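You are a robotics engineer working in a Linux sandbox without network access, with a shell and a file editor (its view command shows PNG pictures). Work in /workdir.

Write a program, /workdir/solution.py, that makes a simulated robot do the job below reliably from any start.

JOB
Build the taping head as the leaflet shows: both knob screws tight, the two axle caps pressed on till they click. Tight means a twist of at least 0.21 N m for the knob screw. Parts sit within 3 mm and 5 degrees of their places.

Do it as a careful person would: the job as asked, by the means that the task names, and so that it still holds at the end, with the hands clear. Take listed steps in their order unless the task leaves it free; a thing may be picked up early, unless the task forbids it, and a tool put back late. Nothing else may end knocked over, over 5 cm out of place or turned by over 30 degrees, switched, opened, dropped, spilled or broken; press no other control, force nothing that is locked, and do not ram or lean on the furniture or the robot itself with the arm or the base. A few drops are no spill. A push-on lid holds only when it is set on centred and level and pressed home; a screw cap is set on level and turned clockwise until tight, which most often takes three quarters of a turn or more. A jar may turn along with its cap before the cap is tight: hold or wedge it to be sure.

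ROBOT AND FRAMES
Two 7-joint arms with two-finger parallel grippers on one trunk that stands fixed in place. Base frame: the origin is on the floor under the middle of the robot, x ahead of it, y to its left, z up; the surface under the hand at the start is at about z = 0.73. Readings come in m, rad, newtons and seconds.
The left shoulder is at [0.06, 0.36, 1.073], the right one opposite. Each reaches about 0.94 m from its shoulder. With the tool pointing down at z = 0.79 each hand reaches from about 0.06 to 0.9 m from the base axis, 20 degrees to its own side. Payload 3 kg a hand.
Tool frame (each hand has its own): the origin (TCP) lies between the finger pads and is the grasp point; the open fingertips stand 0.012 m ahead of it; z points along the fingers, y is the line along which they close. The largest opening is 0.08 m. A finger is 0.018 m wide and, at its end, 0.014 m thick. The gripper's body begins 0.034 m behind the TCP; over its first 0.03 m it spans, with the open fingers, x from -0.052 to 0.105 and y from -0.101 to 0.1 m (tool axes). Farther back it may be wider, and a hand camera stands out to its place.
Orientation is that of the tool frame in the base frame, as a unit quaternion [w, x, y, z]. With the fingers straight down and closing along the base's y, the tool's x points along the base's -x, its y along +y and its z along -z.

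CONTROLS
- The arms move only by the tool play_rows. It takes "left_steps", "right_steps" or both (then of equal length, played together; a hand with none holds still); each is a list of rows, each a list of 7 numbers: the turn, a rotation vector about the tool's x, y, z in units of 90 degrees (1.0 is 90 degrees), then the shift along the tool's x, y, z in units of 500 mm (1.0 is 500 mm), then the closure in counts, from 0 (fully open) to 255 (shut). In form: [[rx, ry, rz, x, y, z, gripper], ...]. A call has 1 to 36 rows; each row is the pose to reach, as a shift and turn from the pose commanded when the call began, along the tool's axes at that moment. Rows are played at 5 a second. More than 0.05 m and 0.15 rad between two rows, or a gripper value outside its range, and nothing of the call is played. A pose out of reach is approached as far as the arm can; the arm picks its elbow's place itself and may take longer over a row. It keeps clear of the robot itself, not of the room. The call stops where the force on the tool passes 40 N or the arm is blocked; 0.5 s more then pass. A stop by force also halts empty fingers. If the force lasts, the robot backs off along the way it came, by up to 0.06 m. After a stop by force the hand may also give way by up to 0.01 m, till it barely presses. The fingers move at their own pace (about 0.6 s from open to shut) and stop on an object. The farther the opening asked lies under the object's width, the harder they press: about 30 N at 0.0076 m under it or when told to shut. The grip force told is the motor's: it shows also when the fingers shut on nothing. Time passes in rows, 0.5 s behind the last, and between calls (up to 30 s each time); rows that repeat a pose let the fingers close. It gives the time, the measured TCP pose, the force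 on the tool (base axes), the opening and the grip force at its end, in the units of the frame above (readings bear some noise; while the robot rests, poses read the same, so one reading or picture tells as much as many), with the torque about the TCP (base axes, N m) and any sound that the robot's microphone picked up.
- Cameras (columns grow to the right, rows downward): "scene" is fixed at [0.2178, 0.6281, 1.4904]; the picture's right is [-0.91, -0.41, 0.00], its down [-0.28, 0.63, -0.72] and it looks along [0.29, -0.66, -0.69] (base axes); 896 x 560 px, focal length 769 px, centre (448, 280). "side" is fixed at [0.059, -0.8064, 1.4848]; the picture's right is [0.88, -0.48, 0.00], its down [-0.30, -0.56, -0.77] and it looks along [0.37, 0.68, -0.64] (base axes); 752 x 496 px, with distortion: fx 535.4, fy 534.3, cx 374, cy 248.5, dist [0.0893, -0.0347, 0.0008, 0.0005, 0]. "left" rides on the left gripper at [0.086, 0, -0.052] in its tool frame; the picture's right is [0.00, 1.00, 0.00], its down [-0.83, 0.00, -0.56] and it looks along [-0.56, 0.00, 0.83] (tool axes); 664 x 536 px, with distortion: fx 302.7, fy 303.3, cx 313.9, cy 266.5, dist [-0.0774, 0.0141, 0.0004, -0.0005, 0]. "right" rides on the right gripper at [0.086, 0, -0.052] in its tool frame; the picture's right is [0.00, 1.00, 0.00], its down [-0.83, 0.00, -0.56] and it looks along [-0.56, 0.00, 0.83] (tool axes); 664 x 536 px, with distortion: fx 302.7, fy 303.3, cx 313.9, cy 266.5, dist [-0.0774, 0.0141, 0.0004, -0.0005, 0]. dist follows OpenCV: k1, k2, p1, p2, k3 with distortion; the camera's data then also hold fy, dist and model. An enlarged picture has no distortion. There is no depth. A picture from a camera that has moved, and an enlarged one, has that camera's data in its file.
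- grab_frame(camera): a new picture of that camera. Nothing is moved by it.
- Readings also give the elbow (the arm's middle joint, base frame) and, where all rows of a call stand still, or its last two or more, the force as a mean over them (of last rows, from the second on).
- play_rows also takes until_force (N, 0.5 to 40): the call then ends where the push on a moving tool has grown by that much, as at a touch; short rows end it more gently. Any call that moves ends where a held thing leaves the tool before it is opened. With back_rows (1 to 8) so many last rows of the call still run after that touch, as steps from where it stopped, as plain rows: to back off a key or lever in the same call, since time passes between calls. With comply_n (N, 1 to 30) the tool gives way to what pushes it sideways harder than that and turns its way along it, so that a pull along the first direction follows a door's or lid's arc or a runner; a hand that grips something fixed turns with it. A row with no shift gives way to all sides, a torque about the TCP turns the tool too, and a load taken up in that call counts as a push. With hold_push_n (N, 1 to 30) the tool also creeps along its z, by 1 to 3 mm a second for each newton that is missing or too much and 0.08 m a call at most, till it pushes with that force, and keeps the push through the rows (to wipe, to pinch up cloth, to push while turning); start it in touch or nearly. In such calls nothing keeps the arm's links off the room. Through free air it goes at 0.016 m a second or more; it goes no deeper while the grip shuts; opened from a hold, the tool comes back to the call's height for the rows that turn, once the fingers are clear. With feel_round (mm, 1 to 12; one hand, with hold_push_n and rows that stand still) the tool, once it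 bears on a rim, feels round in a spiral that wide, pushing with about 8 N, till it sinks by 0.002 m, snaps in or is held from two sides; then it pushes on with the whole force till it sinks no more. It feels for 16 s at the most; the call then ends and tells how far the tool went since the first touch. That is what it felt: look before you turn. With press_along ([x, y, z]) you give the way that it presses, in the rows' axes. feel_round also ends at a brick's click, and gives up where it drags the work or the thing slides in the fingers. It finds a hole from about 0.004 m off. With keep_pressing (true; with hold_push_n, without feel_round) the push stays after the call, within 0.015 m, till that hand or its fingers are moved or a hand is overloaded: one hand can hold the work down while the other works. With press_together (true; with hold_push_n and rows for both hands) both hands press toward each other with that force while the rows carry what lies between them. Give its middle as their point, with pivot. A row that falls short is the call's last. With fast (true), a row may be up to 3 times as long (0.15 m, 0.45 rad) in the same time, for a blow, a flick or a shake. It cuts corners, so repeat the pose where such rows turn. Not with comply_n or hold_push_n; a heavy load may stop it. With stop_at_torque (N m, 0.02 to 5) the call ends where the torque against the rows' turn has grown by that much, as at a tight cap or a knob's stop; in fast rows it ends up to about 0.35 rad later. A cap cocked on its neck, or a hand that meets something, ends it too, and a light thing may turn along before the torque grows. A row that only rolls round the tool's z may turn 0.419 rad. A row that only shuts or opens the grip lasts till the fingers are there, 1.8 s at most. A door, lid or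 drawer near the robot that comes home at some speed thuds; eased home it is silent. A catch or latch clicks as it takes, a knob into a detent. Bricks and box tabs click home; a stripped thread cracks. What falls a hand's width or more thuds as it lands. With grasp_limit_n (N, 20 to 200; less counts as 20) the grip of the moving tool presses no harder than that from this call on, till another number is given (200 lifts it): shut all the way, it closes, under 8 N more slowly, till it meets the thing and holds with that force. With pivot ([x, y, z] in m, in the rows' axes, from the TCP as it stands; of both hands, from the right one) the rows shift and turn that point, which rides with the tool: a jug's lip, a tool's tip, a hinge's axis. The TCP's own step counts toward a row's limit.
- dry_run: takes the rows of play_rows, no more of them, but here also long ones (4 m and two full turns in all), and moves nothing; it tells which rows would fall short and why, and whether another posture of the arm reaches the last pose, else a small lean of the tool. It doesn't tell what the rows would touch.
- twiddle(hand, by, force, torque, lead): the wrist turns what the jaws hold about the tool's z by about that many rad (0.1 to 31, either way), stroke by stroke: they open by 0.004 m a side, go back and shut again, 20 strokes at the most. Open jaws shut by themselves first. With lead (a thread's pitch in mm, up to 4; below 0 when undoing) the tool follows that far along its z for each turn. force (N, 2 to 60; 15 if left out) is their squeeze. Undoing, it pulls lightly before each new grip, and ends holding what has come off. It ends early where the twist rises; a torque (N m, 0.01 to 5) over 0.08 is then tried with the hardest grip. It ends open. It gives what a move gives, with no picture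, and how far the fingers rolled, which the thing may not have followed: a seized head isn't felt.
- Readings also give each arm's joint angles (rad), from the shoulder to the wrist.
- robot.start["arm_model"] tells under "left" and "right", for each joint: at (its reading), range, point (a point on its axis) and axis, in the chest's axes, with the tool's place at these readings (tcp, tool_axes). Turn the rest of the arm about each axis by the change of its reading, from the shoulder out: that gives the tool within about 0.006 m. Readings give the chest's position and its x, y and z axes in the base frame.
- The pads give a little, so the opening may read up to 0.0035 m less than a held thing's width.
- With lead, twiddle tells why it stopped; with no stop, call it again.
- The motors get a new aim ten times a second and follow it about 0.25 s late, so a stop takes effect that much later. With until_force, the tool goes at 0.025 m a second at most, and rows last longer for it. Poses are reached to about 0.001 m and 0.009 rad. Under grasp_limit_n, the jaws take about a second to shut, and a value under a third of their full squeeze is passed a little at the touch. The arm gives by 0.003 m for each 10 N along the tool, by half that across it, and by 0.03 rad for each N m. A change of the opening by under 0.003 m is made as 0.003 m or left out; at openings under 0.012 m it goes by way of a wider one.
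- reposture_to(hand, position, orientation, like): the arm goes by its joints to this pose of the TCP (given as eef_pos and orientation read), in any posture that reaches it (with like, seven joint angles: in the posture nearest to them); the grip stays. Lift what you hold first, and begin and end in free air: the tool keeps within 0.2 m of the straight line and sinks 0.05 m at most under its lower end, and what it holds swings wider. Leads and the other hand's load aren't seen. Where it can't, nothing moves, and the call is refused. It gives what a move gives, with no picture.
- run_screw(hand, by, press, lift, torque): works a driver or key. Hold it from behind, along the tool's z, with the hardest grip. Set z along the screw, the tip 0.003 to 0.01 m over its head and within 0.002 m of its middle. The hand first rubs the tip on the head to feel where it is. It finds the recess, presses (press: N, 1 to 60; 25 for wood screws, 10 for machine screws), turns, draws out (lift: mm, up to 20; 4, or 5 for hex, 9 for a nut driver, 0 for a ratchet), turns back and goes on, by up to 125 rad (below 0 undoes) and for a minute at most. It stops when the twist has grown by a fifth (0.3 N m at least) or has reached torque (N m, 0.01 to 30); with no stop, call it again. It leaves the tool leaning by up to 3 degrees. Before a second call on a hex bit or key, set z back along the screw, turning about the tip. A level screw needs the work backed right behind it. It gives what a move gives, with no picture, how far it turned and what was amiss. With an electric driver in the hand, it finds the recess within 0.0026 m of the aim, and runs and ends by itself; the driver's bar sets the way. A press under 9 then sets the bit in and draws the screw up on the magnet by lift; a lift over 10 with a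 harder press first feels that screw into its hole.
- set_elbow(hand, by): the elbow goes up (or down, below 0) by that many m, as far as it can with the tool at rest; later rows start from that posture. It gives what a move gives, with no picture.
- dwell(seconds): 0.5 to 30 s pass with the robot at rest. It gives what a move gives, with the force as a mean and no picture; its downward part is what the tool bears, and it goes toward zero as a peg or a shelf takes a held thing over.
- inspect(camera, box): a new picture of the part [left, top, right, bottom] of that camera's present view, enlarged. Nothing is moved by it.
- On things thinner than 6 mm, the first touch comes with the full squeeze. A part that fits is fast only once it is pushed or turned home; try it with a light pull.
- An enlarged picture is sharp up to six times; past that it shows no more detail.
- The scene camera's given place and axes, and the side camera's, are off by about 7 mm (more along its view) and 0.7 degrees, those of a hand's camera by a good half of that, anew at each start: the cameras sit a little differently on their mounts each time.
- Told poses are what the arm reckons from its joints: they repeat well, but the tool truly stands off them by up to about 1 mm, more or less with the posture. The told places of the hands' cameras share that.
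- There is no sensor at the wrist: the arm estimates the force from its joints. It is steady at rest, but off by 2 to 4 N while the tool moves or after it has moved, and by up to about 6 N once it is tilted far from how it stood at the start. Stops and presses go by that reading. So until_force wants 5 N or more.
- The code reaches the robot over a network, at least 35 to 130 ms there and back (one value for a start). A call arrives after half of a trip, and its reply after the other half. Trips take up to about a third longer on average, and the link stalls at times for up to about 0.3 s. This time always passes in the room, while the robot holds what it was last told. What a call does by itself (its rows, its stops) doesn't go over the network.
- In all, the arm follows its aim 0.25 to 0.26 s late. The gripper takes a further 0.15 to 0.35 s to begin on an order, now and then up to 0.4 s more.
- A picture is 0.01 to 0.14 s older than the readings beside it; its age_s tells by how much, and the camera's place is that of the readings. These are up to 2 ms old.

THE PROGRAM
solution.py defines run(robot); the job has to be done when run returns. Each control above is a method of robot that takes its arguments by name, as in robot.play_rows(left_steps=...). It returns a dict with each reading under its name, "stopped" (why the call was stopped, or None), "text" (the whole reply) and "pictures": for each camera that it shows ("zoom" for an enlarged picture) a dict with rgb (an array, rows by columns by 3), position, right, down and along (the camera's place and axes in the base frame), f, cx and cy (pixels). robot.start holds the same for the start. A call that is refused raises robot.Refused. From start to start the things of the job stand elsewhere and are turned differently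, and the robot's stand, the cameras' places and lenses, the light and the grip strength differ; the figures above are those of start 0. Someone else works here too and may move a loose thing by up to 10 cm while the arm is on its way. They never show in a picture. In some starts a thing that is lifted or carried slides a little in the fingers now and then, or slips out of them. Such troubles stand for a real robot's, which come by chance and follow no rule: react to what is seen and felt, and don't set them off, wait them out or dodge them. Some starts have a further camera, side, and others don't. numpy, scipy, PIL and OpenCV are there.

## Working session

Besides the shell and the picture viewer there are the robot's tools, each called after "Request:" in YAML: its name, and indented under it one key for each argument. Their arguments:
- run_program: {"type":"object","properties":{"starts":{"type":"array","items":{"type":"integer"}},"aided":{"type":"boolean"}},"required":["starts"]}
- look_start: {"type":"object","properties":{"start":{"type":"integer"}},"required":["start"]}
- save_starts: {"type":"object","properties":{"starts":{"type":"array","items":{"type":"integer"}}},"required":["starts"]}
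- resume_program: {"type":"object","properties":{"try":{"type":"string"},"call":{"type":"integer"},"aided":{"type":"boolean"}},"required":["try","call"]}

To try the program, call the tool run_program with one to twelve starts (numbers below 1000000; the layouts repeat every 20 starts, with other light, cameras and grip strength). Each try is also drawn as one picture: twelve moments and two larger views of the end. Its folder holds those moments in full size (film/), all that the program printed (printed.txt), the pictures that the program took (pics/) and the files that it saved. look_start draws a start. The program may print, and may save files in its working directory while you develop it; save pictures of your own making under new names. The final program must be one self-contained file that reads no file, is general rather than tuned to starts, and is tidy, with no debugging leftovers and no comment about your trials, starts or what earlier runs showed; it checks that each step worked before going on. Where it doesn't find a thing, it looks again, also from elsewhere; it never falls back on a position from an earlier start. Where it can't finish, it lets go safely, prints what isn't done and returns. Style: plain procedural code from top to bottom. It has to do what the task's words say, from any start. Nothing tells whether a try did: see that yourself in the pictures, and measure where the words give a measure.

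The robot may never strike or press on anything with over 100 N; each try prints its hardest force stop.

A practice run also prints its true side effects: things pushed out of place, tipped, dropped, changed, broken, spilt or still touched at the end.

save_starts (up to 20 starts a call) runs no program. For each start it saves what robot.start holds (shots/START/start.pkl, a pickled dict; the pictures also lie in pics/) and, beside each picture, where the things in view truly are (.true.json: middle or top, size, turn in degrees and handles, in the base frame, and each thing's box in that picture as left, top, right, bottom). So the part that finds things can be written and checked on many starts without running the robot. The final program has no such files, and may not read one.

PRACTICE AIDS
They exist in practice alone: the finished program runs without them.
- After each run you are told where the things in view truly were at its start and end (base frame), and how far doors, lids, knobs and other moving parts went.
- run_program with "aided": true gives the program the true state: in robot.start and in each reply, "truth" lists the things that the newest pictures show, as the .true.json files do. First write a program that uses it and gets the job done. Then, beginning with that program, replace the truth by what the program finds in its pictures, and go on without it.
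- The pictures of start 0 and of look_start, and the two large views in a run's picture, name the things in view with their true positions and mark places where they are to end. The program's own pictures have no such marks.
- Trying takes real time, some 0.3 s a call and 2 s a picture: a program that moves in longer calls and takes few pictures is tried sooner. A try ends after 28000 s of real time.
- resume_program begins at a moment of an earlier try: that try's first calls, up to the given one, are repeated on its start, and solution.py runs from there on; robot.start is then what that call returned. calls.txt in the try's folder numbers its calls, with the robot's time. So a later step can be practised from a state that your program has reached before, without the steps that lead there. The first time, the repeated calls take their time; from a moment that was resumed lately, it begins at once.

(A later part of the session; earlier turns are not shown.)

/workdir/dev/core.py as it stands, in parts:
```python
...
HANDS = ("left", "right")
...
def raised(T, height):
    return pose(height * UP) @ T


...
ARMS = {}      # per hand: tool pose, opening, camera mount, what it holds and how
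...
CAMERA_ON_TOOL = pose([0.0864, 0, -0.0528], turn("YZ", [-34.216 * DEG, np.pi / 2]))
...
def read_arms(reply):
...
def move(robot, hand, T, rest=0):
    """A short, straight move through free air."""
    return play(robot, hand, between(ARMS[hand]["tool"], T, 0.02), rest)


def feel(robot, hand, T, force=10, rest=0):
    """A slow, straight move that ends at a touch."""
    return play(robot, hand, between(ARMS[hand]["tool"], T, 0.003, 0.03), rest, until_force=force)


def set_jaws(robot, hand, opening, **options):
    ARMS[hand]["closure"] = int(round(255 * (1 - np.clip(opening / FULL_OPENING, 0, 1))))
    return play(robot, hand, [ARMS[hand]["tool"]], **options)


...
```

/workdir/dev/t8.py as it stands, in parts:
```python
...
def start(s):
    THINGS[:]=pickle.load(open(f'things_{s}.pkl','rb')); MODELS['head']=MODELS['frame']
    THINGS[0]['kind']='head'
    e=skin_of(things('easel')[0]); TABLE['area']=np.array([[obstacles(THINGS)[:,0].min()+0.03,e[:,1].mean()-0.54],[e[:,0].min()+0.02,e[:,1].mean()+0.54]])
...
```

View /workdir/runs/056_start288/film.png

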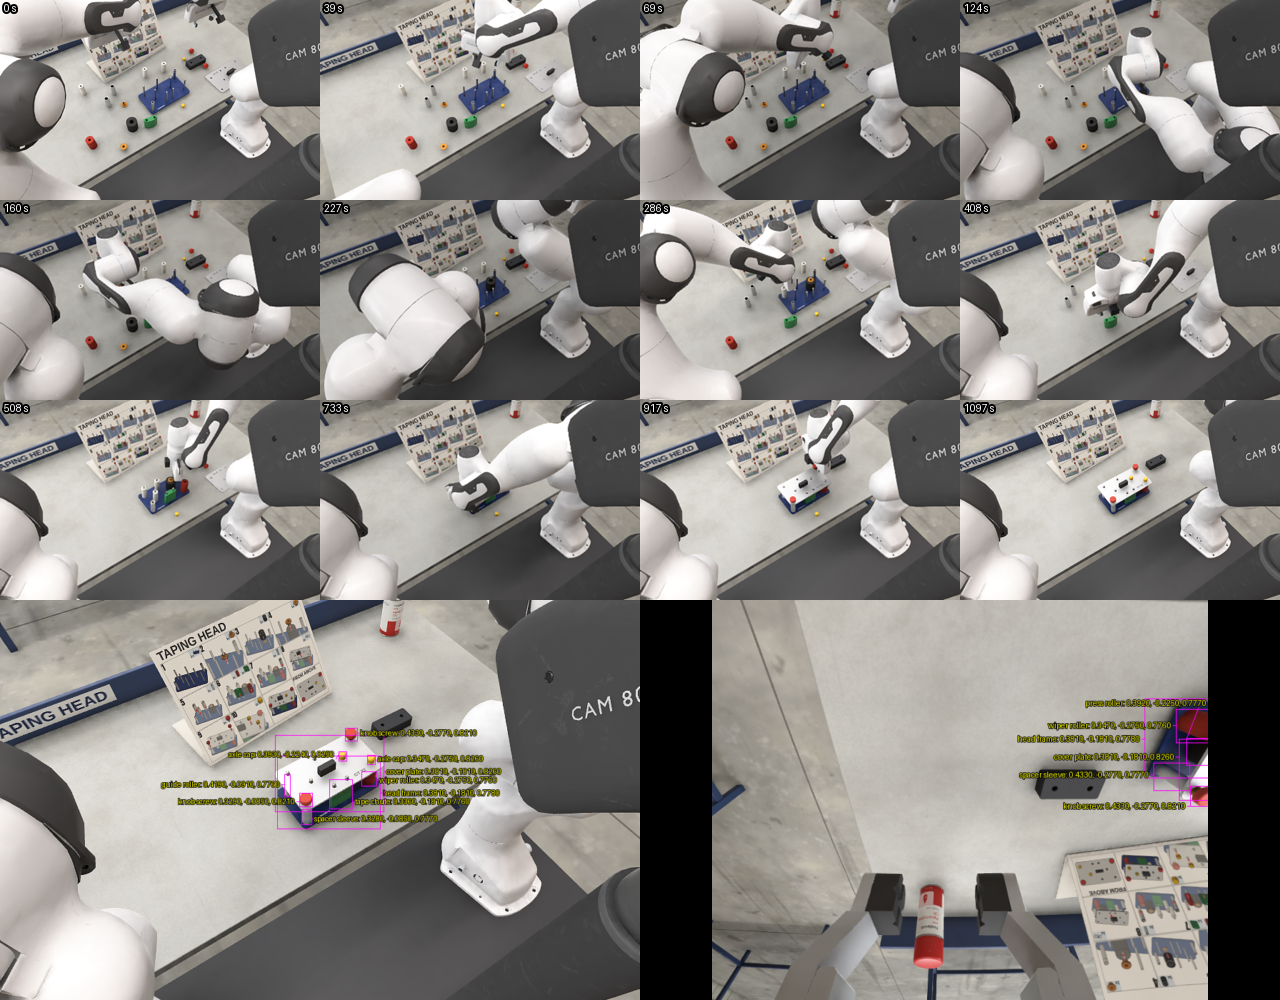

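```bash
cd /workdir; ls runs/056_start288 | head; ls runs/056_start288/pics | tail -12; cat src/30_motion.py
```

```text
calls.txt
film
film.png
pics
printed.txt
solution.py
638_zoom.json
638_zoom.png
639_zoom.json
639_zoom.png
645_zoom.json
645_zoom.png
646_zoom.json
646_zoom.png
654_zoom.json
654_zoom.png
655_zoom.json
655_zoom.png


# ------------------------------------------------------------------ motion

SHOULDER = {"left": np.array([0.06, 0.36, 1.073]), "right": np.array([0.06, -0.36, 1.073])}
SIDE = {"left": 1, "right": -1}
OTHER = {"left": "right", "right": "left"}
PARKED = {hand: pose([0.34, SIDE[hand] * 0.66, 1.04], pointing(0)) for hand in HANDS}
FULL_OPENING = 0.08
CLEAR_Z = TABLE_Z + 0.13
# Balls that fill the forearm: share of the way from the wrist to the elbow, offset along the wrist's axis, radius.
FOREARM = np.array([(0, 0, 0.06), (0, 0.08, 0.06), (0.18, 0.085, 0.04), (0.35, 0.07, 0.04), (0.55, 0, 0.06)])
CORNERS = np.array(list(itertools.product((0, 1), repeat=3)))


def read_arms(reply):
    for hand, arm in ARMS.items():
        w, x, y, z = reply[hand + "_orientation"]
        arm["told"] = pose(reply[hand + "_eef_pos"], Rotation.from_quat([x, y, z, w]).as_matrix())
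        arm["tool"] = arm["told"] @ arm["trim"]
        arm["opening"] = reply[hand + "_finger_gap"]
        arm["elbow"], arm["roll"] = np.array(reply[hand + "_elbow"]), reply[hand + "_joint angles"][6]
    SOUNDS.extend(re.findall(r"heard: (.*)", reply.get("text", "")))
    follow()
    return reply


def set_up(robot):
    for state in (ARMS, THINGS, SOUNDS, MISSES):
        state.clear()
    MODELS["head"] = MODELS["frame"]
    for hand in HANDS:
        picture = robot.start["pictures"][hand]
        ARMS[hand] = {"closure": 0, "mount": CAMERA_ON_TOOL, "held": None, "trim": np.eye(4),
                      "K": intrinsics(picture), "dist": np.asarray(picture.get("dist", np.zeros(5)), float),
                      "size": np.array(picture["rgb"].shape[1::-1])}
    read_arms(robot.start)


def mid_yaw(hand, position):
    """Yaw of the tool at which the wrist stands in the middle of its range."""
    return heading(position - SHOULDER[hand]) - SIDE[hand] * 45 * DEG


def yaw_of(hand, T):
    """The tool's yaw, counted the way that the wrist can turn."""
    centre = mid_yaw(hand, T[..., :3, 3])
    return centre + wrap(heading(T[..., :2, 1]) - np.pi / 2 - centre)


def wrist(hand, T):
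    """Where the forearm ends with the tool at T: behind the tool, and off its axis toward the shoulder."""
    axis = T[..., :3, 2]
    out = T[..., :3, 3] - 0.207 * axis - SHOULDER[hand]
    return SHOULDER[hand] + out - 0.088 * unit(out - (out * axis).sum(-1, keepdims=True) * axis)


def distance_to(thing, points):
    """How far the points are from the box that encloses a thing."""
    (low, high), local = MODELS[thing["kind"]]["box"][0], carry(inv(thing["T"]), points)
    return norm(local - np.clip(local, low, high))


def forearm_room(hand, T):
    """How far the wrist and the forearm stay from the easel, which is tall enough to meet them in any posture."""
    end, room = wrist(hand, T), np.inf
    for easel, (back, girth) in itertools.product(things("easel"), ((0, 0.15), (0.15, 0.09))):
        room = np.minimum(room, distance_to(easel, end + back * unit(SHOULDER[hand] - end)) - girth)
    return room


def boxes_round(opening, kind, grip):
    """The boxes that enclose a hand and a thing in it."""
    load = carry(inv(grip), MODELS[kind]["skin"])
    return np.concatenate([hand_boxes(opening), [[load.min(0), load.max(0)]]])


def boxes_of(hand):
    """The boxes that enclose the hand as it is, with what it holds."""
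    arm = ARMS[hand]
    return boxes_round(arm["opening"], arm["held"]["kind"], arm["grip"]) if arm["held"] else hand_boxes(arm["opening"])


def lowest(T, boxes):
    corners = (boxes[:, :1] + CORNERS * (boxes[:, 1:] - boxes[:, :1])).reshape(-1, 3)
    return (T[..., 2, :3] @ corners.T).min(-1) + T[..., 2, 3]


def aloft(T, boxes, level=CLEAR_Z):
    """The pose over T at which all the boxes are above the level."""
    return raised(T, max(0, level - lowest(T, boxes)))


def obstacles(some):
    """Points on these things; the easel, which is less well known, is made larger."""
    points = [np.zeros((0, 3))]
    for thing in some:
        if thing["kind"] == "easel":
            points.append(carry(thing["T"], MODELS["easel"]["skin"] * [1.06, 1.08, 1] + [0, 0, 0.015]))
        else:
            points.append(skin_of(thing))
    return np.vstack(points)


def forearm_gap(hand, T):
    """How far wrist and forearm, in their present posture, would stay from everything with the tool shifted to T."""
    arm = ARMS[hand]
    axes = arm["tool"] @ pose([0, 0, -0.207], turn("z", SIDE[hand] * arm["roll"]))
    end, aside = carry(axes, [0.088, 0, 0]), -SIDE[hand] * axes[:3, 1]
    centres = end + FOREARM[:, :1] * (arm["elbow"] - end) + FOREARM[:, 1:2] * aside + (T - arm["tool"])[:3, 3]
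    nearest = cKDTree(obstacles(without(arm["held"]))).query(centres)[0]
    return (np.minimum(nearest, centres[:, 2] - TABLE_Z) - FOREARM[:, 2]).min()


def clearance(T, boxes, points, enough=0.02):
    """Distance between boxes in the frame T and the nearest of the points."""
    local = carry(inv(T), points)
    local = local[((local > boxes.min((0, 1)) - enough) & (local < boxes.max((0, 1)) + enough)).all(1)]
    outside = np.maximum(np.maximum(boxes[:, :1] - local, local - boxes[:, 1:]), 0)
    return norm(outside).min(initial=enough)


def between(A, B, step=0.03, angle=0.11):
    """Poses along the straight way from A to B, without A."""
    x = untwist(inv(A) @ B)
    n = int(max(norm(x[:3]) / step, norm(x[3:]) / angle)) + 1
    return [A @ twist(x * (i + 1) / n) for i in range(n)]


def swing(hand, A, B):
    """Poses from A to B that turn the wrist within its range and keep off the shoulder."""
    yaws = yaw_of(hand, A), yaw_of(hand, B)
    plain = [pose(rotation=turn("z", -yaw) @ T[:3, :3]) for yaw, T in zip(yaws, (A, B))]
    nod = untwist(inv(plain[0]) @ plain[1])
    radii = [norm((T[:3, 3] - SHOULDER[hand])[:2]) for T in (A, B)]
    n = int(max(norm(B[:3, 3] - A[:3, 3]) / 0.035, np.hypot(yaws[1] - yaws[0], norm(nod)) / 0.105)) + 1
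    poses = []
    for t in np.arange(1, n + 1) / n:
        position = (1 - t) * A[:3, 3] + t * B[:3, 3]
        out = (position - SHOULDER[hand])[:2]
        least = min(0.38, (1 - t) * radii[0] + t * radii[1])
        position[:2] += unit(out) * max(0, least - norm(out))
        poses.append(pose(position, turn("z", (1 - t) * yaws[0] + t * yaws[1])) @ plain[0] @ twist(t * nod))
    return poses


def rows_for(hand, poses):
    """Rows for these poses; a turn runs on past the half circle."""
    back, rows, last = inv(ARMS[hand]["tool"]), [], np.zeros(3)
    for T in poses:
        x = untwist(back @ T)
        last = min(x[3:], x[3:] - 2 * np.pi * unit(x[3:]), key=lambda turned: norm(turned - last))
        rows.append([*map(float, last / (np.pi / 2)), *map(float, x[:3] / 0.5), ARMS[hand]["closure"]])
    return rows


def in_reach(robot, hand, stops):
    """Whether the arm can follow a way through these poses."""
    poses = []
    for A, B in zip([ARMS[hand]["tool"]] + stops, stops):
        poses += swing(hand, A, B)[::-6][::-1]
    try:
        return "every row is in reach" in robot.dry_run(**{hand + "_steps": rows_for(hand, poses)})["text"]
    except robot.Refused:
        return False


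def off_by(hand, T):
    """How far the tool is from a pose; a radian counts as 0.15 m."""
    x = untwist(inv(T) @ ARMS[hand]["tool"])
    return max(norm(x[:3]), 0.15 * norm(x[3:]))


def holds(hand):
    """Whether the thing that was taken still keeps the jaws apart."""
    arm = ARMS[hand]
    return bool(arm["held"]) and arm["opening"] > 0.005


def note_miss(hand, T):
    """Remembers a pose that the arm did not get to, unless it stopped because its load slipped out."""
    if holds(hand) or not ARMS[hand]["held"]:
        MISSES.append((hand, T))


def fell_short(reply):
    return "out of reach" in reply["text"]


def is_blocked(reply):
    return "blocked" in (reply["stopped"] or "")


def play(robot, hand, poses, rest=0, **options):
    """Moves the hand through the poses, until it is stopped or falls short. Gives the last reply."""
    calls, first = [[]], ARMS[hand]["tool"]
    for T in [T for A, B in zip([first] + poses, poses) for T in between(A, B, 0.045)]:
        if len(calls[-1]) == 32 or norm(untwist(inv(first) @ T)[3:]) > 2.4:
            first = calls[-1][-1]
            calls.append([])
        calls[-1].append(T)
    calls[-1] += [calls[-1][-1]] * rest
    for call in calls:
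        reply = read_arms(robot.play_rows(**{hand + "_steps": rows_for(hand, call)}, **options))
        if reply["stopped"] or off_by(hand, call[-1]) > 0.007:
            break
    if "left the tool" in (reply["stopped"] or ""):
        read_arms(robot.dwell(seconds=1))  # the jaws are still closing on nothing
    if is_blocked(reply) or (fell_short(reply) and off_by(hand, poses[-1]) > 0.003):
        note_miss(hand, poses[-1])
    return reply


def move(robot, hand, T, rest=0):
    """A short, straight move through free air."""
    return play(robot, hand, between(ARMS[hand]["tool"], T, 0.02), rest)


def feel(robot, hand, T, force=10, rest=0):
    """A slow, straight move that ends at a touch."""
    return play(robot, hand, between(ARMS[hand]["tool"], T, 0.003, 0.03), rest, until_force=force)


def set_jaws(robot, hand, opening, **options):
    ARMS[hand]["closure"] = int(round(255 * (1 - np.clip(opening / FULL_OPENING, 0, 1))))
    return play(robot, hand, [ARMS[hand]["tool"]], **options)


def travel(robot, hand, target):
    """Takes the hand up, over everything, and down to the target. Tells whether it got there."""
    start, boxes = ARMS[hand]["tool"], boxes_of(hand)
    points = obstacles(without(ARMS[hand]["held"]))
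    for level in CLEAR_Z + np.arange(0, 0.25, 0.04):
        up, over = aloft(start, boxes, level), aloft(target, boxes, level)
        way = swing(hand, up, over)
        if all(clearance(T, boxes, points) > 0.012 and forearm_room(hand, T) > 0 for T in way[:-1]):
            break
    if not in_reach(robot, hand, [up, over, target]):
        note_miss(hand, target)
        return False
    climb = between(start, up) + [up] if up[2, 3] > start[2, 3] else []
    sink = [over] + between(over, target) if over[2, 3] > target[2, 3] else []
    if play(robot, hand, climb + way + sink, rest=3)["stopped"] and off_by(hand, target) > 0.007:
        note_miss(hand, target)
        move(robot, hand, raised(ARMS[hand]["tool"], 0.03))
    return off_by(hand, target) < 0.007


def hover(robot, hand, T):
    """Takes the hand to over T. Tells whether the arm has room to go down there; the elbow is raised if that helps."""
    if travel(robot, hand, aloft(T, boxes_of(hand))):
        if forearm_gap(hand, T) < 0.04:
            read_arms(robot.set_elbow(hand=hand, by=0.3))
        if forearm_gap(hand, T) > 0.005:
            return True
    note_miss(hand, T)
    return False


def is_parked(hand):
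    return off_by(hand, PARKED[hand]) < 0.03


def park(robot, hand):
    if not is_parked(hand) and not travel(robot, hand, PARKED[hand]):
        move(robot, hand, aloft(ARMS[hand]["tool"], boxes_of(hand), CLEAR_Z + 0.14))
        read_arms(robot.reposture_to(hand=hand, position=PARKED[hand][:3, 3].tolist(), orientation=[0, 0, 1, 0]))


def make_room(robot, hand):
    """Takes the other hand out of this one's way."""
    park(robot, OTHER[hand])
```

```bash
cd /workdir; cat src/60_handle.py; grep -h "click_on\|snap" runs/05[25]_start*/log.txt | cut -c1-420 | head -30
```

```text
# ---------------------------------------------------------------- handling

def rise(robot, hand):
    """Lifts the hand straight up; an arm too folded or too stretched for that takes it up at a slant."""
    start = ARMS[hand]["tool"]
    top = aloft(start, boxes_of(hand))
    if fell_short(play(robot, hand, between(start, top, 0.012), rest=3)) and off_by(hand, top) > 0.01:
        out = (start[:3, 3] - SHOULDER[hand]) * [1, 1, 0]
        move(robot, hand, pose(0.05 * np.sign(0.5 - norm(out)) * unit(out)) @ top, rest=3)


def let_go(robot, hand):
    """Opens the jaws and lifts the hand clear."""
    arm = ARMS[hand]
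    opening = arm["opening"]
    if arm["held"]:
        opening = max(opening, opening_for(arm["held"]["kind"], arm["grip"]))
    arm["held"] = None
    set_jaws(robot, hand, opening)
    rise(robot, hand)


def grasp(robot, hand, thing, grip):
    """Lowers the open jaws round a thing and shuts them. Tells whether they hold it."""
    arm = ARMS[hand]
    move(robot, hand, aloft(thing["T"] @ grip, boxes_of(hand), skin_of(thing)[:, 2].max() + 0.006), rest=1)
    feel(robot, hand, thing["T"] @ grip, rest=1)
    if off_by(hand, thing["T"] @ grip) > 0.003:
        return False
    grip = inv(thing["T"]) @ arm["tool"]
    set_jaws(robot, hand, 0)
    centre = carry(inv(grip), np.array(HOLDS[thing["kind"]][0]) * MM)
    arm["held"], arm["grip"] = thing, grip @ pose([0, centre[1], 0])
    excess = arm["opening"] + JAW_PLAY - opening_for(thing["kind"], arm["grip"])
    return holds(hand) and excess < 0.007 and (excess > -0.007 or not upright(thing["T"]))


def take(robot, hand, thing, grip):
    """Takes a thing by the planned grip and lifts it. Tells whether it is in the hand."""
    tool = thing["T"] @ grip
    set_jaws(robot, hand, opening_for(thing["kind"], grip))
    if not hover(robot, hand, tool):
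        return False
    lost = gone([look(robot, hand)], middle(thing), 0.25)
    if not lost and is_there(robot, hand, thing):
        over = aloft(thing["T"] @ grip, boxes_of(hand), skin_of(thing)[:, 2].max() + 0.01)
        stopped = move(robot, hand, over, rest=3)["stopped"]
        view = look(robot, hand, skin_of(thing))
        in_place = measure_thing(view, thing, 2) or not shows(view, thing)
        if in_place and not stopped and grasp(robot, hand, thing, grip):
            rise(robot, hand)
            if holds(hand):
                return True
        let_go(robot, hand)
    look_for(robot, lost or [thing])
    if thing.get("sure") and not lost:
        MISSES.append((hand, tool))
    return False


def best_seat(robot, hand, base, seats):
    """The seat, turned as suits the arm, at which the held thing can be put down."""
    arm = ARMS[hand]
    make_room(robot, hand)
    points = obstacles(without(arm["held"]))
    choices = rated(arm["held"]["kind"], [base @ seat for seat in seats], arm["grip"], points)[hand] if seats else []
    for _ in range(12):
        if not choices:
            break
        if in_reach(robot, hand, visit(arm["held"]["kind"], choices[0][1], arm["grip"])):
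            return inv(base) @ choices[0][1]
        choices = unlike(choices)
    return None


def sight(robot, hand, seat, grip):
    """Measures the head with the empty hand from where the plate, which hides it, is to be put on."""
    if travel(robot, hand, raised(head()["T"] @ seat @ grip, 0.07)) and is_there(robot, hand, head()):
        move(robot, hand, raised(head()["T"] @ seat @ grip, 0.05), rest=3)
        if is_there(robot, hand, head()):
            return True
    look_for(robot, [head()])
    return False


def line_up(robot, hand, host, seat):
    """Brings the held thing to just over its seat, measuring both on the way. Gives the goal, or None.

    A host that does not show from here is looked at with the other hand, which then does for the next try.
    """
    arm, thing = ARMS[hand], ARMS[hand]["held"]
    goal = host["T"] @ seat if host else seat
    if not hover(robot, hand, goal @ arm["grip"]):
        return None
    mouth = TABLE_Z + MM * {"head": PIN_TOP, "block": BLOCK_TOP, None: 6}[host and host["kind"]]
    just_seen = host and host.pop("sure", False)
    for margin in (0.009, 0.004):
        if not holds(hand):
            return None
        measure_grip(robot, hand)
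        if host and thing["kind"] != "plate":
            if not is_there(robot, hand, host) and not just_seen:
                rise(robot, hand)
                look_for(robot, [host])
                return None
            goal = host["T"] @ seat
        lowest_point = carry(goal, MODELS[thing["kind"]]["skin"])[:, 2].min()
        over = goal @ pose((mouth + margin - lowest_point) * goal[2, :3]) @ arm["grip"]
        if is_blocked(move(robot, hand, over, rest=3)):
            rise(robot, hand)
            return None
    return goal if holds(hand) and off_by(hand, over) < 0.004 else None


def relative(places, host):
    return [inv(host["T"]) @ place for place in places] if host else places


def lower(robot, hand, goal, hole):
    """Lowers the held thing to the goal, feeling round for the hole if it meets a rim. Tells whether it is there."""
    arm, thing = ARMS[hand], ARMS[hand]["held"]
    out_of_reach = fell_short(feel(robot, hand, goal @ arm["grip"], rest=1))
    for attempt in range(3):
        short = thing["T"][2, 3] - goal[2, 3]
        if not hole or not holds(hand) or out_of_reach or short < 0.003:
            break
        if attempt == 0:
            feel(robot, hand, raised(arm["tool"], -short), 12, rest=1)
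        else:
            play(robot, hand, [arm["tool"]], rest=9, hold_push_n=12, feel_round=3,
                 press_along=(-UP @ arm["tool"][:3, :3]).tolist())
    return holds(hand) and thing["T"][2, 3] < goal[2, 3] + (0.003 if hole else 0.015)


def put(robot, hand, host, seats):
    """Brings the held thing to one of the seats, on the host or else on the table. Gives its pose, or None."""
    for _ in range(3):
        seat = best_seat(robot, hand, host["T"] if host else np.eye(4), seats) if holds(hand) else None
        if seat is None:
            break
        goal = line_up(robot, hand, host, seat)
        if goal is None:
            continue
        if lower(robot, hand, goal, bool(host)):
            return goal
        if holds(hand):
            rise(robot, hand)
            if host and ARMS[hand]["held"]["kind"] == "plate":
                look_for(robot, [host])
    return None


def leave(robot, hand, place):
    """Lets the held thing go at its place, or after it has slipped out, and sees where it is."""
    thing = ARMS[hand]["held"]
    let_go(robot, hand)
    if place is not None:
        thing["T"] = place
    if place is None or abs(tilt_of(place) - as_it_rests(thing)) > 3 or not is_there(robot, hand, thing, 8):
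        look_for(robot, [thing])


def set_aside(robot, hand):
    """Puts down what the hand holds, wherever there is room; if the arm can get nowhere, right where it is."""
    thing, place = ARMS[hand]["held"], None
    for block in things("block") if thing["kind"] == "screw" else []:
        place = put(robot, hand, block, relative(block_holes(), block))
    for tilt, *_ in sorted(RESTS[thing["kind"]], key=lambda rest: abs(rest[0] - tilt_of(thing["T"]))):
        if place is None and holds(hand):
            place = put(robot, hand, None, free_places(thing, tilt))
    if place is None and holds(hand):
        feel(robot, hand, raised(ARMS[hand]["tool"], TABLE_Z - skin_of(thing)[:, 2].min()))
    leave(robot, hand, place)


def approach(robot, ways, opening, points):
    """Brings a hand to over the start of the easiest of these ways of the tool. Gives hand and way, or None."""
    boxes = hand_boxes(opening)
    rooms = [max(room_cost(tool, boxes, points) for tool in way) for way in ways]
    choices = [(room + arm_cost(hand, way).max(), hand, way) for room, way in zip(rooms, ways) for hand in HANDS
               if room < np.inf and lowest(way, boxes).min() > TABLE_Z + MM]
    for _, hand, way in sorted(choices, key=lambda choice: choice[0])[:12]:
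        make_room(robot, hand)
        set_jaws(robot, hand, opening)
        above = raised(way[0], 0.02)
        if in_reach(robot, hand, [above, way[0], way[len(way) // 2], way[-1]]) and hover(robot, hand, way[0]):
            move(robot, hand, above, rest=2)
            return hand, way
    return None


def rake(robot, thing):
    """Draws a part that lies where it cannot be taken toward free room, with the shut fingertips on its back.

    Tells whether that could be tried.
    """
    if thing.get("strokes") == 6 or (thing["kind"] == "screw" and upright(thing["T"])):
        return False
    thing["strokes"] = thing.get("strokes", 0) + 1
    body, easel = skin_of(thing), things("easel")[0]
    easel["T"] = easel["T"] @ pose([0, 0, np.clip(carry(inv(easel["T"]), body)[:, 2].min(), -0.015, 0)])
    points = np.vstack([skin_of(other) for other in without(thing)])
    back, nearest = body[body[:, 2] > body[:, 2].max() - 0.002].mean(0), cKDTree(points)
    tools = [pose(back, pointing(yaw * DEG, -side * tilt * DEG)) @ pose([-side * 0.009, 0, -0.012])
             for side, yaw, tilt in itertools.product((1, -1), range(0, 360, 20), (10, 20, 30, 40))]
    for away in sorted(circle(1, 0, sides=12), key=lambda way: -nearest.query(body + 0.02 * way)[0].min())[:4]:
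        stroke = np.array([pose(share * (0.036 * away - 0.008 * UP)) for share in (0, 0.5, 1)])
        plan = approach(robot, [stroke @ tool for tool in tools if tool[:3, 2] @ away < 0.02], 0, points)
        if plan:
            hand, way = plan
            touch = feel(robot, hand, raised(way[0], -0.011), 6)
            if touch["stopped"] and not is_blocked(touch):
                tool = ARMS[hand]["tool"]
                play(robot, hand, between(tool, pose(0.036 * away) @ tool, 0.002), hold_push_n=8,
                     press_along=(-UP @ tool[:3, :3]).tolist())
            rise(robot, hand)
            look_for(robot, [thing])
            return True
    return False


def steer_head(robot, ways, opening):
    """Takes hold of the head, leads it along the easiest of these ways of the tool, and sees where it is then."""
    plan = approach(robot, ways, opening, obstacles(without(head())))
    if not plan:
        return
    hand, way = plan
    if not feel(robot, hand, way[0], rest=1)["stopped"]:
        set_jaws(robot, hand, 0)
        play(robot, hand, list(way), rest=2)
        set_jaws(robot, hand, opening)
        head()["T"] = way[-1] @ inv(way[0]) @ head()["T"]
    rise(robot, hand)
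    if not is_there(robot, hand, head(), 8):
        look_for(robot, [head()])


def tip_frame(robot):
    """Tips the frame by a pin, to each side in turn, so that a part that has fallen in slides off the deck.

    Tells whether that could be tried.
    """
    if not things("head") or is_covered() or any(map(holds, HANDS)) or head().get("tips") == 6:
        return False
    head()["tips"] = head().get("tips", 0) + 1
    pin, side = (CHUTE_PINS[1], 1) if head()["tips"] % 2 else (GUIDE_PINS[1], -1)
    edge = head()["T"] @ pose([0, side * 0.063, 0.002])
    angles = [*range(0, 27, 3), *[27] * 8, *range(24, -1, -3)]
    arc = np.array([edge @ pose(rotation=turn("x", -side * a * DEG)) @ inv(edge) for a in angles])
    holds_on_pin = [pose(np.array([*pin, PIN_TOP - 2]) * MM, pointing(yaw * DEG)) for yaw in (90, -90)]
    steer_head(robot, [arc @ head()["T"] @ hold for hold in holds_on_pin], 0.02)
    return True


def shift_head(robot, thing):
    """Lifts the head, once a screw holds its plate, a little away from a part that it shuts in.

    Tells whether that could be tried; it is done once at the most.
    """
    if len(things("screw")) == KIT["screw"] or head().get("shifted"):
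        return False
    neighbours, beyond = obstacles(without(head())), obstacles(without(head(), thing))
    shifts = [shift for shift in circle(0.028, 0, sides=12)
              if clearance(pose(shift) @ head()["T"], MODELS["head"]["box"], neighbours) > 0.005]
    costs = [cost_to_take(thing, np.vstack([beyond, skin_of(head()) + shift])) for shift in shifts]
    if min(costs, default=np.inf) == np.inf:
        return False
    head()["shifted"] = True
    hop = [(0, 0), (0, 4), (0, 8), (0.3, 8), (0.7, 8), (1, 8), (1, 6), (1, 3), (1, 0)]
    track = np.array([pose(share * shifts[np.argmin(costs)] + height * MM * UP) for share, height in hop])
    holds_on_handle = [pose(np.array([*HANDLE, PLATE_TOP + 20]) * MM, pointing(yaw * DEG)) for yaw in (0, 180)]
    steer_head(robot, [track @ head()["T"] @ hold for hold in holds_on_handle], 0.03)
    return True
[565 1055s]  play_rows {'until_force': 28} | heard: snap | F [-3.3, -1.9, 16.3] M [0.11, 0.3, -0.01] gap 0.0173 z 0.8284
[593 1085s]  play_rows {'until_force': 28} | heard: snap | F [-2.0, -2.6, 14.6] M [0.2, 0.13, 0.01] gap 0.0173 z 0.8277
[622 1125s]  play_rows {'until_force': 28} | heard: snap | F [-8.4, 1.5, 18.2] M [0.2, -0.34, 0.12] gap 0.0174 z 0.8293
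[650 1157s]  play_rows {'until_force': 28} | heard: snap | F [-2.8, -2.3, 17.4] M [0.33, -0.15, 0.16] gap 0.0171 z 0.8307
[618 1088s]  play_rows {'until_force': 28} | heard: snap / stopped in row 5 (right hand): the force on the tool changed by as much as was asked; the commanded pose now lies on the row's line, as far along as the tool got | F [-1.3, -1.7, 2.3] M [-0.07, -0.05, 0.11] gap 0.0168 z 0.831
[646 1116s]  play_rows {'until_force': 28} | heard: snap / stopped in row 5 (right hand): the force on the tool changed by as much as was asked; the commanded pose now lies on the row's line, as far along as the tool got | F [-2.0, -2.2, 1.8] M [0.12, -0.14, 0.22] gap 0.0168 z 0.8329
[538 1018s]  play_rows {'until_force': 28} | heard: snap | F [-6.8, -9.3, 22.5] M [0.11, -0.1, 0.07] gap 0.0168 z 0.833
[566 1050s]  play_rows {'until_force': 28} | heard: snap | F [-4.7, 0.1, 17.7] M [0.1, 0.0, 0.18] gap 0.0172 z 0.8335
[577 1012s]  play_rows {'until_force': 28} | heard: snap | F [-8.5, -2.4, 21.2] M [0.19, -0.04, 0.06] gap 0.0174 z 0.8279
[605 1045s]  play_rows {'until_force': 28} | heard: snap / stopped in row 5 (right hand): the force on the tool passed its limit at 40 N (the readings are from after the stop); the commanded pose is now the measured one | F [-5.3, -1.8, 1.0] M [0.05, -0.17, 0.04] gap 0.0174 z 0.828
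[743 1373s]  play_rows {'until_force': 28} | heard: snap | F [-11.0, -2.3, 20.5] M [0.16, -0.09, 0.18] gap 0.017 z 0.8303
[772 1408s]  play_rows {'until_force': 28} | heard: snap | F [-9.9, 0.7, 17.7] M [0.06, -0.44, 0.04] gap 0.017 z 0.8315
[531 1004s]  play_rows {'until_force': 28} | heard: snap | F [-10.2, -6.3, 20.3] M [-0.03, -0.1, 0.16] gap 0.0171 z 0.8308
[559 1034s]  play_rows {'until_force': 28} | heard: snap | F [-9.0, -5.4, 18.4] M [-0.06, 0.1, 0.11] gap 0.0171 z 0.8317
[536 984s]  play_rows {'until_force': 28} | heard: snap | F [-8.8, -3.6, 24.8] M [-0.25, 0.03, 0.16] gap 0.017 z 0.8313
[564 1017s]  play_rows {'until_force': 28} | heard: snap | F [-10.0, 0.6, 24.5] M [-0.07, 0.07, 0.03] gap 0.017 z 0.8335
[590 1044s]  play_rows {'until_force': 28} | heard: snap | F [-4.0, -0.7, 22.6] M [-0.08, 0.17, 0.46] gap 0.0171 z 0.831
[618 1074s]  play_rows {'until_force': 28} | heard: snap / stopped in row 5 (right hand): the force on the tool changed by as much as was asked; the commanded pose now lies on the row's line, as far along as the tool got | F [2.5, 3.0, -5.3] M [0.12, 0.0, 0.11] gap 0.0173 z 0.8317
[693 1219s]  play_rows {'until_force': 28} | heard: snap | F [-5.2, -3.7, 20.1] M [0.02, 0.32, 0.23] gap 0.0169 z 0.8316
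[721 1250s]  play_rows {'until_force': 28} | heard: snap / stopped in row 5 (right hand): the force on the tool changed by as much as was asked; the commanded pose now lies on the row's line, as far along as the tool got | F [0.5, -0.5, 1.2] M [0.14, 0.18, 0.03] gap 0.0167 z 0.8332
[587 1078s]  play_rows {'until_force': 28} | heard: snap / stopped in row 5 (right hand): the force on the tool passed its limit at 40 N (the readings are from after the stop); the commanded pose is now the measured one | F [0.0, -0.4, 1.3] M [0.11, -0.28, -0.05] gap 0.0174 z 0.828
[615 1108s]  play_rows {'until_force': 28} | heard: snap / stopped in row 5 (right hand): the force on the tool changed by as much as was asked; the commanded pose now lies on the row's line, as far along as the tool got | F [0.9, 0.9, -5.9] M [0.02, -0.17, -0.08] gap 0.0174 z 0.83
[525 988s]  play_rows {'until_force': 28} | heard: snap | F [-11.6, -6.3, 24.4] M [-0.23, -0.09, 0.12] gap 0.017 z 0.8315
[553 1020s]  play_rows {'until_force': 28} | heard: snap | F [-10.5, -3.9, 25.9] M [-0.03, -0.16, -0.02] gap 0.017 z 0.8316
[676 1268s]  play_rows {'until_force': 28} | heard: snap / stopped in row 5 (right hand): the force on the tool changed by as much as was asked; the commanded pose now lies on the row's line, as far along as the tool got | F [-1.7, 0.7, 2.7] M [-0.13, -0.37, 0.17] gap 0.017 z 0.8302
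[704 1306s]  play_rows {'until_force': 28} | heard: snap / stopped in row 5 (right hand): the force on the tool changed by as much as was asked; the commanded pose now lies on the row's line, as far along as the tool got | F [-1.3, 0.0, 2.2] M [-0.03, -0.2, 0.19] gap 0.0167 z 0.833
[634 1203s]  play_rows {'until_force': 28} | heard: snap / stopped in row 5 (right hand): the force on the tool changed by as much as was asked; the commanded pose now lies on the row's line, as far along as the tool got | F [-1.1, 3.4, 1.4] M [-0.64, 0.0, 0.16] gap 0.0169 z 0.8329
[662 1233s]  play_rows {'until_force': 28} | heard: snap / stopped in row 5 (right hand): the force on the tool passed its limit at 40 N (the readings are from after the stop); the commanded pose is now the measured one | F [-4.6, 3.9, 0.8] M [-0.39, 0.09, 0.13] gap 0.0173 z 0.8284
[633 1129s]  play_rows {'until_force': 28} | heard: snap | F [-4.0, -0.7, 12.8] M [-0.1, -0.08, 0.04] gap 0.0177 z 0.8279
[661 1161s]  play_rows {'until_force': 28} | heard: snap | F [-6.1, 0.3, 13.4] M [0.05, -0.21, 0.1] gap 0.0174 z 0.8304
```

```bash
cd /workdir; cat > solution.py <<'EOF'
def run(robot):
    print(robot.start.get("text", "")[:900])
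    print({k: v for k, v in robot.start.items() if k.startswith("right_") or k == "stopped"})
EOF
```

```text
(no output)
```

Request:
resume_program:
  try: "056_start288"
  call: 591

```text
start 288: the program ran to its end; ended at 1077 s after 0 calls; force stops 0; side effects: head cap1 is still touched; picture: runs/057_start288/film.png
truly, at the start (base frame, m): head frame middle [0.382, -0.18, 0.778], turned -87.0 degrees; spacer sleeve middle [0.466, 0.079, 0.764], turned -73.0 degrees; spacer sleeve middle [0.516, 0.026, 0.764], turned -171.0 degrees; guide roller middle [0.51, -0.26, 0.763], turned 22.0 degrees; guide roller middle [0.598, 0.15, 0.763], turned -156.0 degrees; guide roller middle [0.529, -0.159, 0.763], turned -42.0 degrees; wiper roller middle [0.32, 0.221, 0.763], turned 1.0 degrees; press roller middle [0.306, 0.037, 0.758], turned 2.0 degrees; flanged bush middle [0.435, 0.014, 0.739], turned 37.0 degrees; flanged bush middle [0.241, 0.115, 0.739], turned -81.0 degrees; tape chute middle [0.269, -0.037, 0.763], turned 79.0 degrees; cover plate middle [0.307, -0.54, 0.746], turned 94.0 degrees; knob screw middle [0.423, -0.471, 0.74], turned -13.0 degrees; knob screw middle [0.555, -0.474, 0.74], turned -76.0 degrees; axle cap middle [0.522, -0.404, 0.738], turned 39.0 degrees; axle cap middle [0.277, -0.219, 0.738], turned 115.0 degrees
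truly, at the end (base frame, m): head frame middle [0.381, -0.181, 0.778], turned -88.0 degrees; spacer sleeve middle [0.328, -0.085, 0.777], turned -85.0 degrees; spacer sleeve middle [0.433, -0.276, 0.777], turned -162.0 degrees; guide roller middle [0.372, -0.125, 0.776], turned 88.0 degrees; guide roller middle [0.419, -0.091, 0.776], turned 169.0 degrees; guide roller middle [0.425, -0.167, 0.776], turned -18.0 degrees; wiper roller middle [0.347, -0.274, 0.776], turned -107.0 degrees; press roller middle [0.392, -0.225, 0.776], turned -19.0 degrees; flanged bush middle [0.393, -0.225, 0.752], turned 68.0 degrees; flanged bush middle [0.393, -0.224, 0.801], turned -106.0 degrees; tape chute middle [0.336, -0.181, 0.776], turned -88.0 degrees; cover plate middle [0.381, -0.181, 0.826], turned -88.0 degrees; knob screw middle [0.433, -0.277, 0.821], turned 93.0 degrees; knob screw middle [0.329, -0.085, 0.821], turned 112.0 degrees; axle cap middle [0.393, -0.224, 0.825], turned 104.0 degrees; axle cap middle [0.347, -0.274, 0.825], turned 171.0 degrees
time: 1076.7
left_eef_pos: [0.3425, 0.6608, 1.0414]
left_orientation: [-0.002, 0.004, 1.0, -0.001]
left_wrist_force: [-0.8, -0.3, -0.9]
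left_moment: [0.17, -0.01, 0.04]
left_finger_gap: 0.0361
left_grip_force: 0.0
left_joint angles: [-0.935, -0.375, 0.117, 2.543, 0.051, 0.976, -0.862]
left_elbow: [0.0439, 0.3219, 1.397]
right_eef_pos: [0.3475, -0.2739, 0.8289]
right_orientation: [-0.003, -0.522, 0.853, -0.001]
right_wrist_force: [-5.2, 0.9, 6.2]
right_moment: [-0.14, -0.13, 0.1]
right_finger_gap: 0.0173
right_grip_force: 38.6
right_joint angles: [-0.642, -0.15, 1.105, 2.998, 0.557, 0.255, -1.18]
right_elbow: [0.096, -0.2949, 1.391]
right joints allow a turn about the tool's z of: [3.665, -2.618]
chest position: [-0.0005, 0.0004, 1.073]
chest axes: [[1.0, 0.0, 0.0006], [0.0, 1.0, -0.0003], [-0.0006, 0.0003, 1.0]]
stopped in row 5 (right hand): the force on the tool changed by as much as w
{'stopped': "stopped in row 5 (right hand): the force on the tool changed by as much as was asked; the commanded pose now lies on the row's line, as far along as the tool got", 'right_eef_pos': [0.3475, -0.2739, 0.8289], 'right_orientation': [-0.003, -0.522, 0.853, -0.001], 'right_wrist_force': [-5.2, 0.9, 6.2], 'right_moment': [-0.14, -0.13, 0.1], 'right_finger_gap': 0.0173, 'right_grip_force': 38.6, 'right_joint angles': [-0.642, -0.15, 1.105, 2.998, 0.557, 0.255, -1.18], 'right_elbow': [0.096, -0.2949, 1.391]}
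```

```bash
cd /workdir; grep -n "def opening_for" -A12 src/40_plan.py; grep -n "JAW_PLAY\|\"cap\"" src/*.py; cat > /workdir/dev/probe.py <<'EOF'

def show(tag, r):
    print("==", tag)
    print("\n".join(l for l in r.get("text", "").split("\n") if not l.startswith(("left_", "chest", "right_joint", "right joints", "right_elbow", "right_ori"))))
    for t in r.get("truth", []) or []:
        if "cap" in t["name"]: print("   ", t)
def run(robot):
    show("start", robot.start)
    for hand in HANDS:
        ARMS[hand] = {"closure": 255, "mount": CAMERA_ON_TOOL, "held": None, "trim": np.eye(4)}
    read_arms(robot.start)
    h = "right"
    show("open", set_jaws(robot, h, 0.03))
    show("up", move(robot, h, raised(ARMS[h]["tool"], 0.03), rest=3))
    show("pic", robot.grab_frame(camera=h))
    show("down", feel(robot, h, raised(ARMS[h]["tool"], -0.03), rest=1))
    show("shut", set_jaws(robot, h, 0))
    show("pic", robot.grab_frame(camera=h))
    show("pull", feel(robot, h, raised(ARMS[h]["tool"], 0.004), 6))
    show("pic", robot.grab_frame(camera=h))
EOF
cd dev; python build.py probe.py
```

```text
18:def opening_for(kind, grip):
19-    """How far the jaws open to pass round a thing."""
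20-    points = carry(inv(grip), MODELS[kind]["skin"])
21-    in_the_way = (np.abs(points[:, 0]) < 0.011) & (points[:, 2] < 0.0115)
22-    return 2 * np.abs(points[in_the_way, 1]).max() + JAW_PLAY
23-
24-
25-def grips_for(kind, T, askew=False):
26-    """Tool poses, in a thing's frame, by which it can be taken as it stands or lies."""
27-    point, floor = HOLDS[kind]
28-    depths, rocked = [0.006], np.eye(3)
29-    if upright(T) or kind == "plate":
30-        T, yaw, level = np.eye(4), 0.0, floor * MM
src/10_base.py:211:    "cap": model(lathe([(9, 0), (9, 13), (6, 16)], step=2), bore(4.3, 1, facing=-1)),
src/10_base.py:217:         "cap": "axle cap", "easel": "leaflet"}
src/25_find.py:27:    "cap": [(0, 0, "yellow", circle(9, 12), 1), (90, 0, "yellow", circle(9, 9), 8),
src/40_plan.py:9:         "upper bush": ((0, 0, 16), 10.5), "screw": ((0, 0, 27), 16), "cap": ((0, 0, 8), 2.5)}
src/40_plan.py:10:JAW_PLAY = 0.012
src/40_plan.py:13:TIPPED = {"cap": [(25, 0), (105, 0), (105, 8)], "screw": [(65.5, 0), (100, 0), (100, 8), (110, 4)],
src/40_plan.py:22:    return 2 * np.abs(points[in_the_way, 1]).max() + JAW_PLAY
src/40_plan.py:43:        elif kind == "cap" and not inverted:
src/50_search.py:6:       "upper bush": 1, "lower bush": 1, "screw": 2, "cap": 2}
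src/60_handle.py:36:    excess = arm["opening"] + JAW_PLAY - opening_for(thing["kind"], arm["grip"])
src/70_job.py:11:         *[("cap", (*pin, 86), 4) for pin in (PRESS_PIN, WIPER_PIN)]]
src/70_job.py:48:FASTENERS = {"screw": tighten, "cap": click_on}
src/70_job.py:127:    for thing in things("cap") + things("screw"):
```

Request:
resume_program:
  try: "056_start288"
  call: 591
  aided: true

```text
start 288: the program ran to its end; ended at 1086 s after 8 calls; force stops 1, the hardest at 40 N; side effects: head cap1 is still touched; picture: runs/058_start288/film.png
truly, at the start (base frame, m): head frame middle [0.382, -0.18, 0.778], turned -87.0 degrees; spacer sleeve middle [0.466, 0.079, 0.764], turned -73.0 degrees; spacer sleeve middle [0.516, 0.026, 0.764], turned -171.0 degrees; guide roller middle [0.51, -0.26, 0.763], turned 22.0 degrees; guide roller middle [0.598, 0.15, 0.763], turned -156.0 degrees; guide roller middle [0.529, -0.159, 0.763], turned -42.0 degrees; wiper roller middle [0.32, 0.221, 0.763], turned 1.0 degrees; press roller middle [0.306, 0.037, 0.758], turned 2.0 degrees; flanged bush middle [0.435, 0.014, 0.739], turned 37.0 degrees; flanged bush middle [0.241, 0.115, 0.739], turned -81.0 degrees; tape chute middle [0.269, -0.037, 0.763], turned 79.0 degrees; cover plate middle [0.307, -0.54, 0.746], turned 94.0 degrees; knob screw middle [0.423, -0.471, 0.74], turned -13.0 degrees; knob screw middle [0.555, -0.474, 0.74], turned -76.0 degrees; axle cap middle [0.522, -0.404, 0.738], turned 39.0 degrees; axle cap middle [0.277, -0.219, 0.738], turned 115.0 degrees
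truly, at the end (base frame, m): head frame middle [0.38, -0.181, 0.778], turned -88.0 degrees; spacer sleeve middle [0.328, -0.085, 0.777], turned -85.0 degrees; spacer sleeve middle [0.432, -0.277, 0.777], turned -162.0 degrees; guide roller middle [0.419, -0.091, 0.776], turned 169.0 degrees; wiper roller middle [0.346, -0.274, 0.776], turned -107.0 degrees; press roller middle [0.392, -0.225, 0.777], turned -19.0 degrees; tape chute middle [0.336, -0.181, 0.776], turned -88.0 degrees; cover plate middle [0.38, -0.181, 0.826], turned -88.0 degrees; knob screw middle [0.432, -0.277, 0.821], turned 92.0 degrees; knob screw middle [0.329, -0.085, 0.821], turned 112.0 degrees; axle cap middle [0.392, -0.224, 0.825], turned 104.0 degrees; axle cap middle [0.346, -0.275, 0.826], turned 170.0 degrees; screw rack middle [0.465, -0.44, 0.745], turned -90.0 degrees; leaflet middle [0.728, -0.157, 0.863], turned -81.0 degrees
lt': 0, 'foot_top_z': [0.818, 0.834]}
== down
time: 1083.1
right_eef_pos: [0.348, -0.2743, 0.8281]
right_wrist_force: [-1.6, -1.4, 2.0]
right_moment: [-0.07, -0.16, 0.07]
right_finger_gap: 0.03
right_grip_force: 0.1
    {'name': 'axle cap', 'centre': [0.393, -0.224, 0.825], 'size': [0.018, 0.018, 0.016], 'yaw': 104.0, 'tilt': 0, 'foot_top_z': [0.817, 0.833]}
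    {'name': 'axle cap', 'centre': [0.347, -0.274, 0.826], 'size': [0.018, 0.018, 0.016], 'yaw': 171.0, 'tilt': 0, 'foot_top_z': [0.818, 0.834]}
== shut
time: 1084.2
right_eef_pos: [0.3466, -0.2739, 0.828]
right_wrist_force: [-4.7, 1.8, 3.5]
right_mean force: [-2.6, -1.46, 3.77]
right_moment: [-0.15, -0.19, 0.02]
right_finger_gap: 0.0169
right_grip_force: 38.9
heard: pop
stops so far: 1, the hardest at 40 N
stopped in row 1 (right hand): the force on the tool passed its limit at 40 N (the readings are from after the stop); the commanded pose is now the measured one
    {'name': 'axle cap', 'centre': [0.392, -0.224, 0.825], 'size': [0.018, 0.018, 0.016], 'yaw': 104.0, 'tilt': 0, 'foot_top_z': [0.817, 0.833]}
    {'name': 'axle cap', 'centre': [0.347, -0.274, 0.826], 'size': [0.018, 0.018, 0.016], 'yaw': 171.0, 'tilt': 0, 'foot_top_z': [0.818, 0.834]}
== pic
taken
    {'name': 'axle cap', 'centre': [0.392, -0.224, 0.825], 'size': [0.018, 0.018, 0.016], 'yaw': 104.0, 'tilt': 0, 'foot_top_z': [0.817, 0.833]}
    {'name': 'axle cap', 'centre': [0.347, -0.274, 0.826], 'size': [0.018, 0.018, 0.016], 'yaw': 171.0, 'tilt': 0, 'foot_top_z': [0.818, 0.834]}
== pull
time: 1085.7
right_eef_pos: [0.3465, -0.2738, 0.8281]
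right_wrist_force: [-2.3, 1.5, 1.5]
right_moment: [-0.01, -0.13, -0.08]
right_finger_gap: 0.0169
right_grip_force: 38.7
stops so far: 1, the hardest at 40 N
stopped in row 1 (right hand): the force on the tool changed by as much as was asked; the commanded pose now lies on the row's line, as far along as the tool got
    {'name': 'axle cap', 'centre': [0.392, -0.224, 0.825], 'size': [0.018, 0.018, 0.016], 'yaw': 104.0, 'tilt': 0, 'foot_top_z': [0.817, 0.833]}
    {'name': 'axle cap', 'centre': [0.346, -0.275, 0.826], 'size': [0.018, 0.018, 0.016], 'yaw': 170.0, 'tilt': 0, 'foot_top_z': [0.818, 0.834]}
== pic
taken
    {'name': 'axle cap', 'centre': [0.392, -0.224, 0.825], 'size': [0.018, 0.018, 0.016], 'yaw': 104.0, 'tilt': 0, 'foot_top_z': [0.817, 0.833]}
    {'name': 'axle cap', 'centre': [0.346, -0.275, 0.826], 'size': [0.018, 0.018, 0.016], 'yaw': 170.0, 'tilt': 0, 'foot_top_z': [0.818, 0.834]}
```

```bash
cd /workdir; head -48 runs/058_start288/printed.txt | cut -c1-260; grep -h "heard: " runs/05[25]_start*/log.txt | grep -o "heard: [a-z ,]*" | sort | uniq -c; grep -l "heard: pop" runs/*/log.txt | wc -l;  grep -h "heard: pop" runs/0[345]*/log.txt | cut -c1-300 | head -20
```

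```text
== start
time: 1076.7
right_eef_pos: [0.3475, -0.2739, 0.8289]
right_wrist_force: [-5.2, 0.9, 6.2]
right_moment: [-0.14, -0.13, 0.1]
right_finger_gap: 0.0173
right_grip_force: 38.6
stopped in row 5 (right hand): the force on the tool changed by as much as was asked; the commanded pose now lies on the row's line, as far along as the tool got
    {'name': 'axle cap', 'centre': [0.393, -0.224, 0.825], 'size': [0.018, 0.018, 0.016], 'yaw': 104.0, 'tilt': 0, 'foot_top_z': [0.817, 0.833]}
    {'name': 'axle cap', 'centre': [0.347, -0.274, 0.826], 'size': [0.018, 0.018, 0.016], 'yaw': 171.0, 'tilt': 0, 'foot_top_z': [0.818, 0.834]}
== open
time: 1078.7
right_eef_pos: [0.3475, -0.2739, 0.8289]
right_wrist_force: [-2.3, 0.1, 1.1]
right_mean force: [-2.47, 0.15, 1.5]
right_moment: [-0.08, -0.18, 0.13]
right_finger_gap: 0.03
right_grip_force: 0.1
heard: snap
    {'name': 'axle cap', 'centre': [0.393, -0.224, 0.825], 'size': [0.018, 0.018, 0.016], 'yaw': 104.0, 'tilt': 0, 'foot_top_z': [0.817, 0.833]}
    {'name': 'axle cap', 'centre': [0.347, -0.274, 0.826], 'size': [0.018, 0.018, 0.016], 'yaw': 171.0, 'tilt': 0, 'foot_top_z': [0.818, 0.834]}
== up
time: 1080.2
right_eef_pos: [0.3474, -0.2742, 0.8572]
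right_wrist_force: [-1.0, -1.5, 0.7]
right_mean force: [-1.05, -1.39, 0.93]
right_moment: [0.1, -0.05, -0.04]
right_finger_gap: 0.03
right_grip_force: 0.0
    {'name': 'axle cap', 'centre': [0.393, -0.224, 0.825], 'size': [0.018, 0.018, 0.016], 'yaw': 104.0, 'tilt': 0, 'foot_top_z': [0.817, 0.833]}
    {'name': 'axle cap', 'centre': [0.347, -0.274, 0.826], 'size': [0.018, 0.018, 0.016], 'yaw': 171.0, 'tilt': 0, 'foot_top_z': [0.818, 0.834]}
== pic
taken
    {'name': 'axle cap', 'centre': [0.393, -0.224, 0.825], 'size': [0.018, 0.018, 0.016], 'yaw': 104.0, 'tilt': 0, 'foot_top_z': [0.817, 0.833]}
    {'name': 'axle cap', 'centre': [0.347, -0.274, 0.826], 'size': [0.018, 0.018, 0.016], 'yaw': 171.0, 'tilt': 0, 'foot_top_z': [0.818, 0.834]}
== down
time: 1083.1
right_eef_pos: [0.348, -0.2743, 0.8281]
right_wrist_force: [-1.6, -1.4, 2.0]
right_moment: [-0.07, -0.16, 0.07]
right_finger_gap: 0.03
right_grip_force: 0.1
    {'name': 'axle cap', 'centre': [0.393, -0.224, 0.825], 'size': [0.018, 0.018, 0.016], 'yaw': 104.0, 'tilt': 0, 'foot_top_z': [0.817, 0.833]}
    {'name': 'axle cap', 'centre': [0.347, -0.274, 0.826], 'size': [0.018, 0.018, 0.016], 'yaw': 171.0, 'tilt': 0, 'foot_top_z': [0.818, 0.834]}
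== shut
time: 1084.2
right_eef_pos: [0.3466, -0.2739, 0.828]
right_wrist_force: [-4.7, 1.8, 3.5]
     42 heard: snap 
      6 heard: thud 
1
[1179 1920s]  play_rows {} | heard: pop | F [-0.7, 1.1, -1.1] M [-0.06, -0.28, -0.11] gap 0.0169 z 0.8823
```

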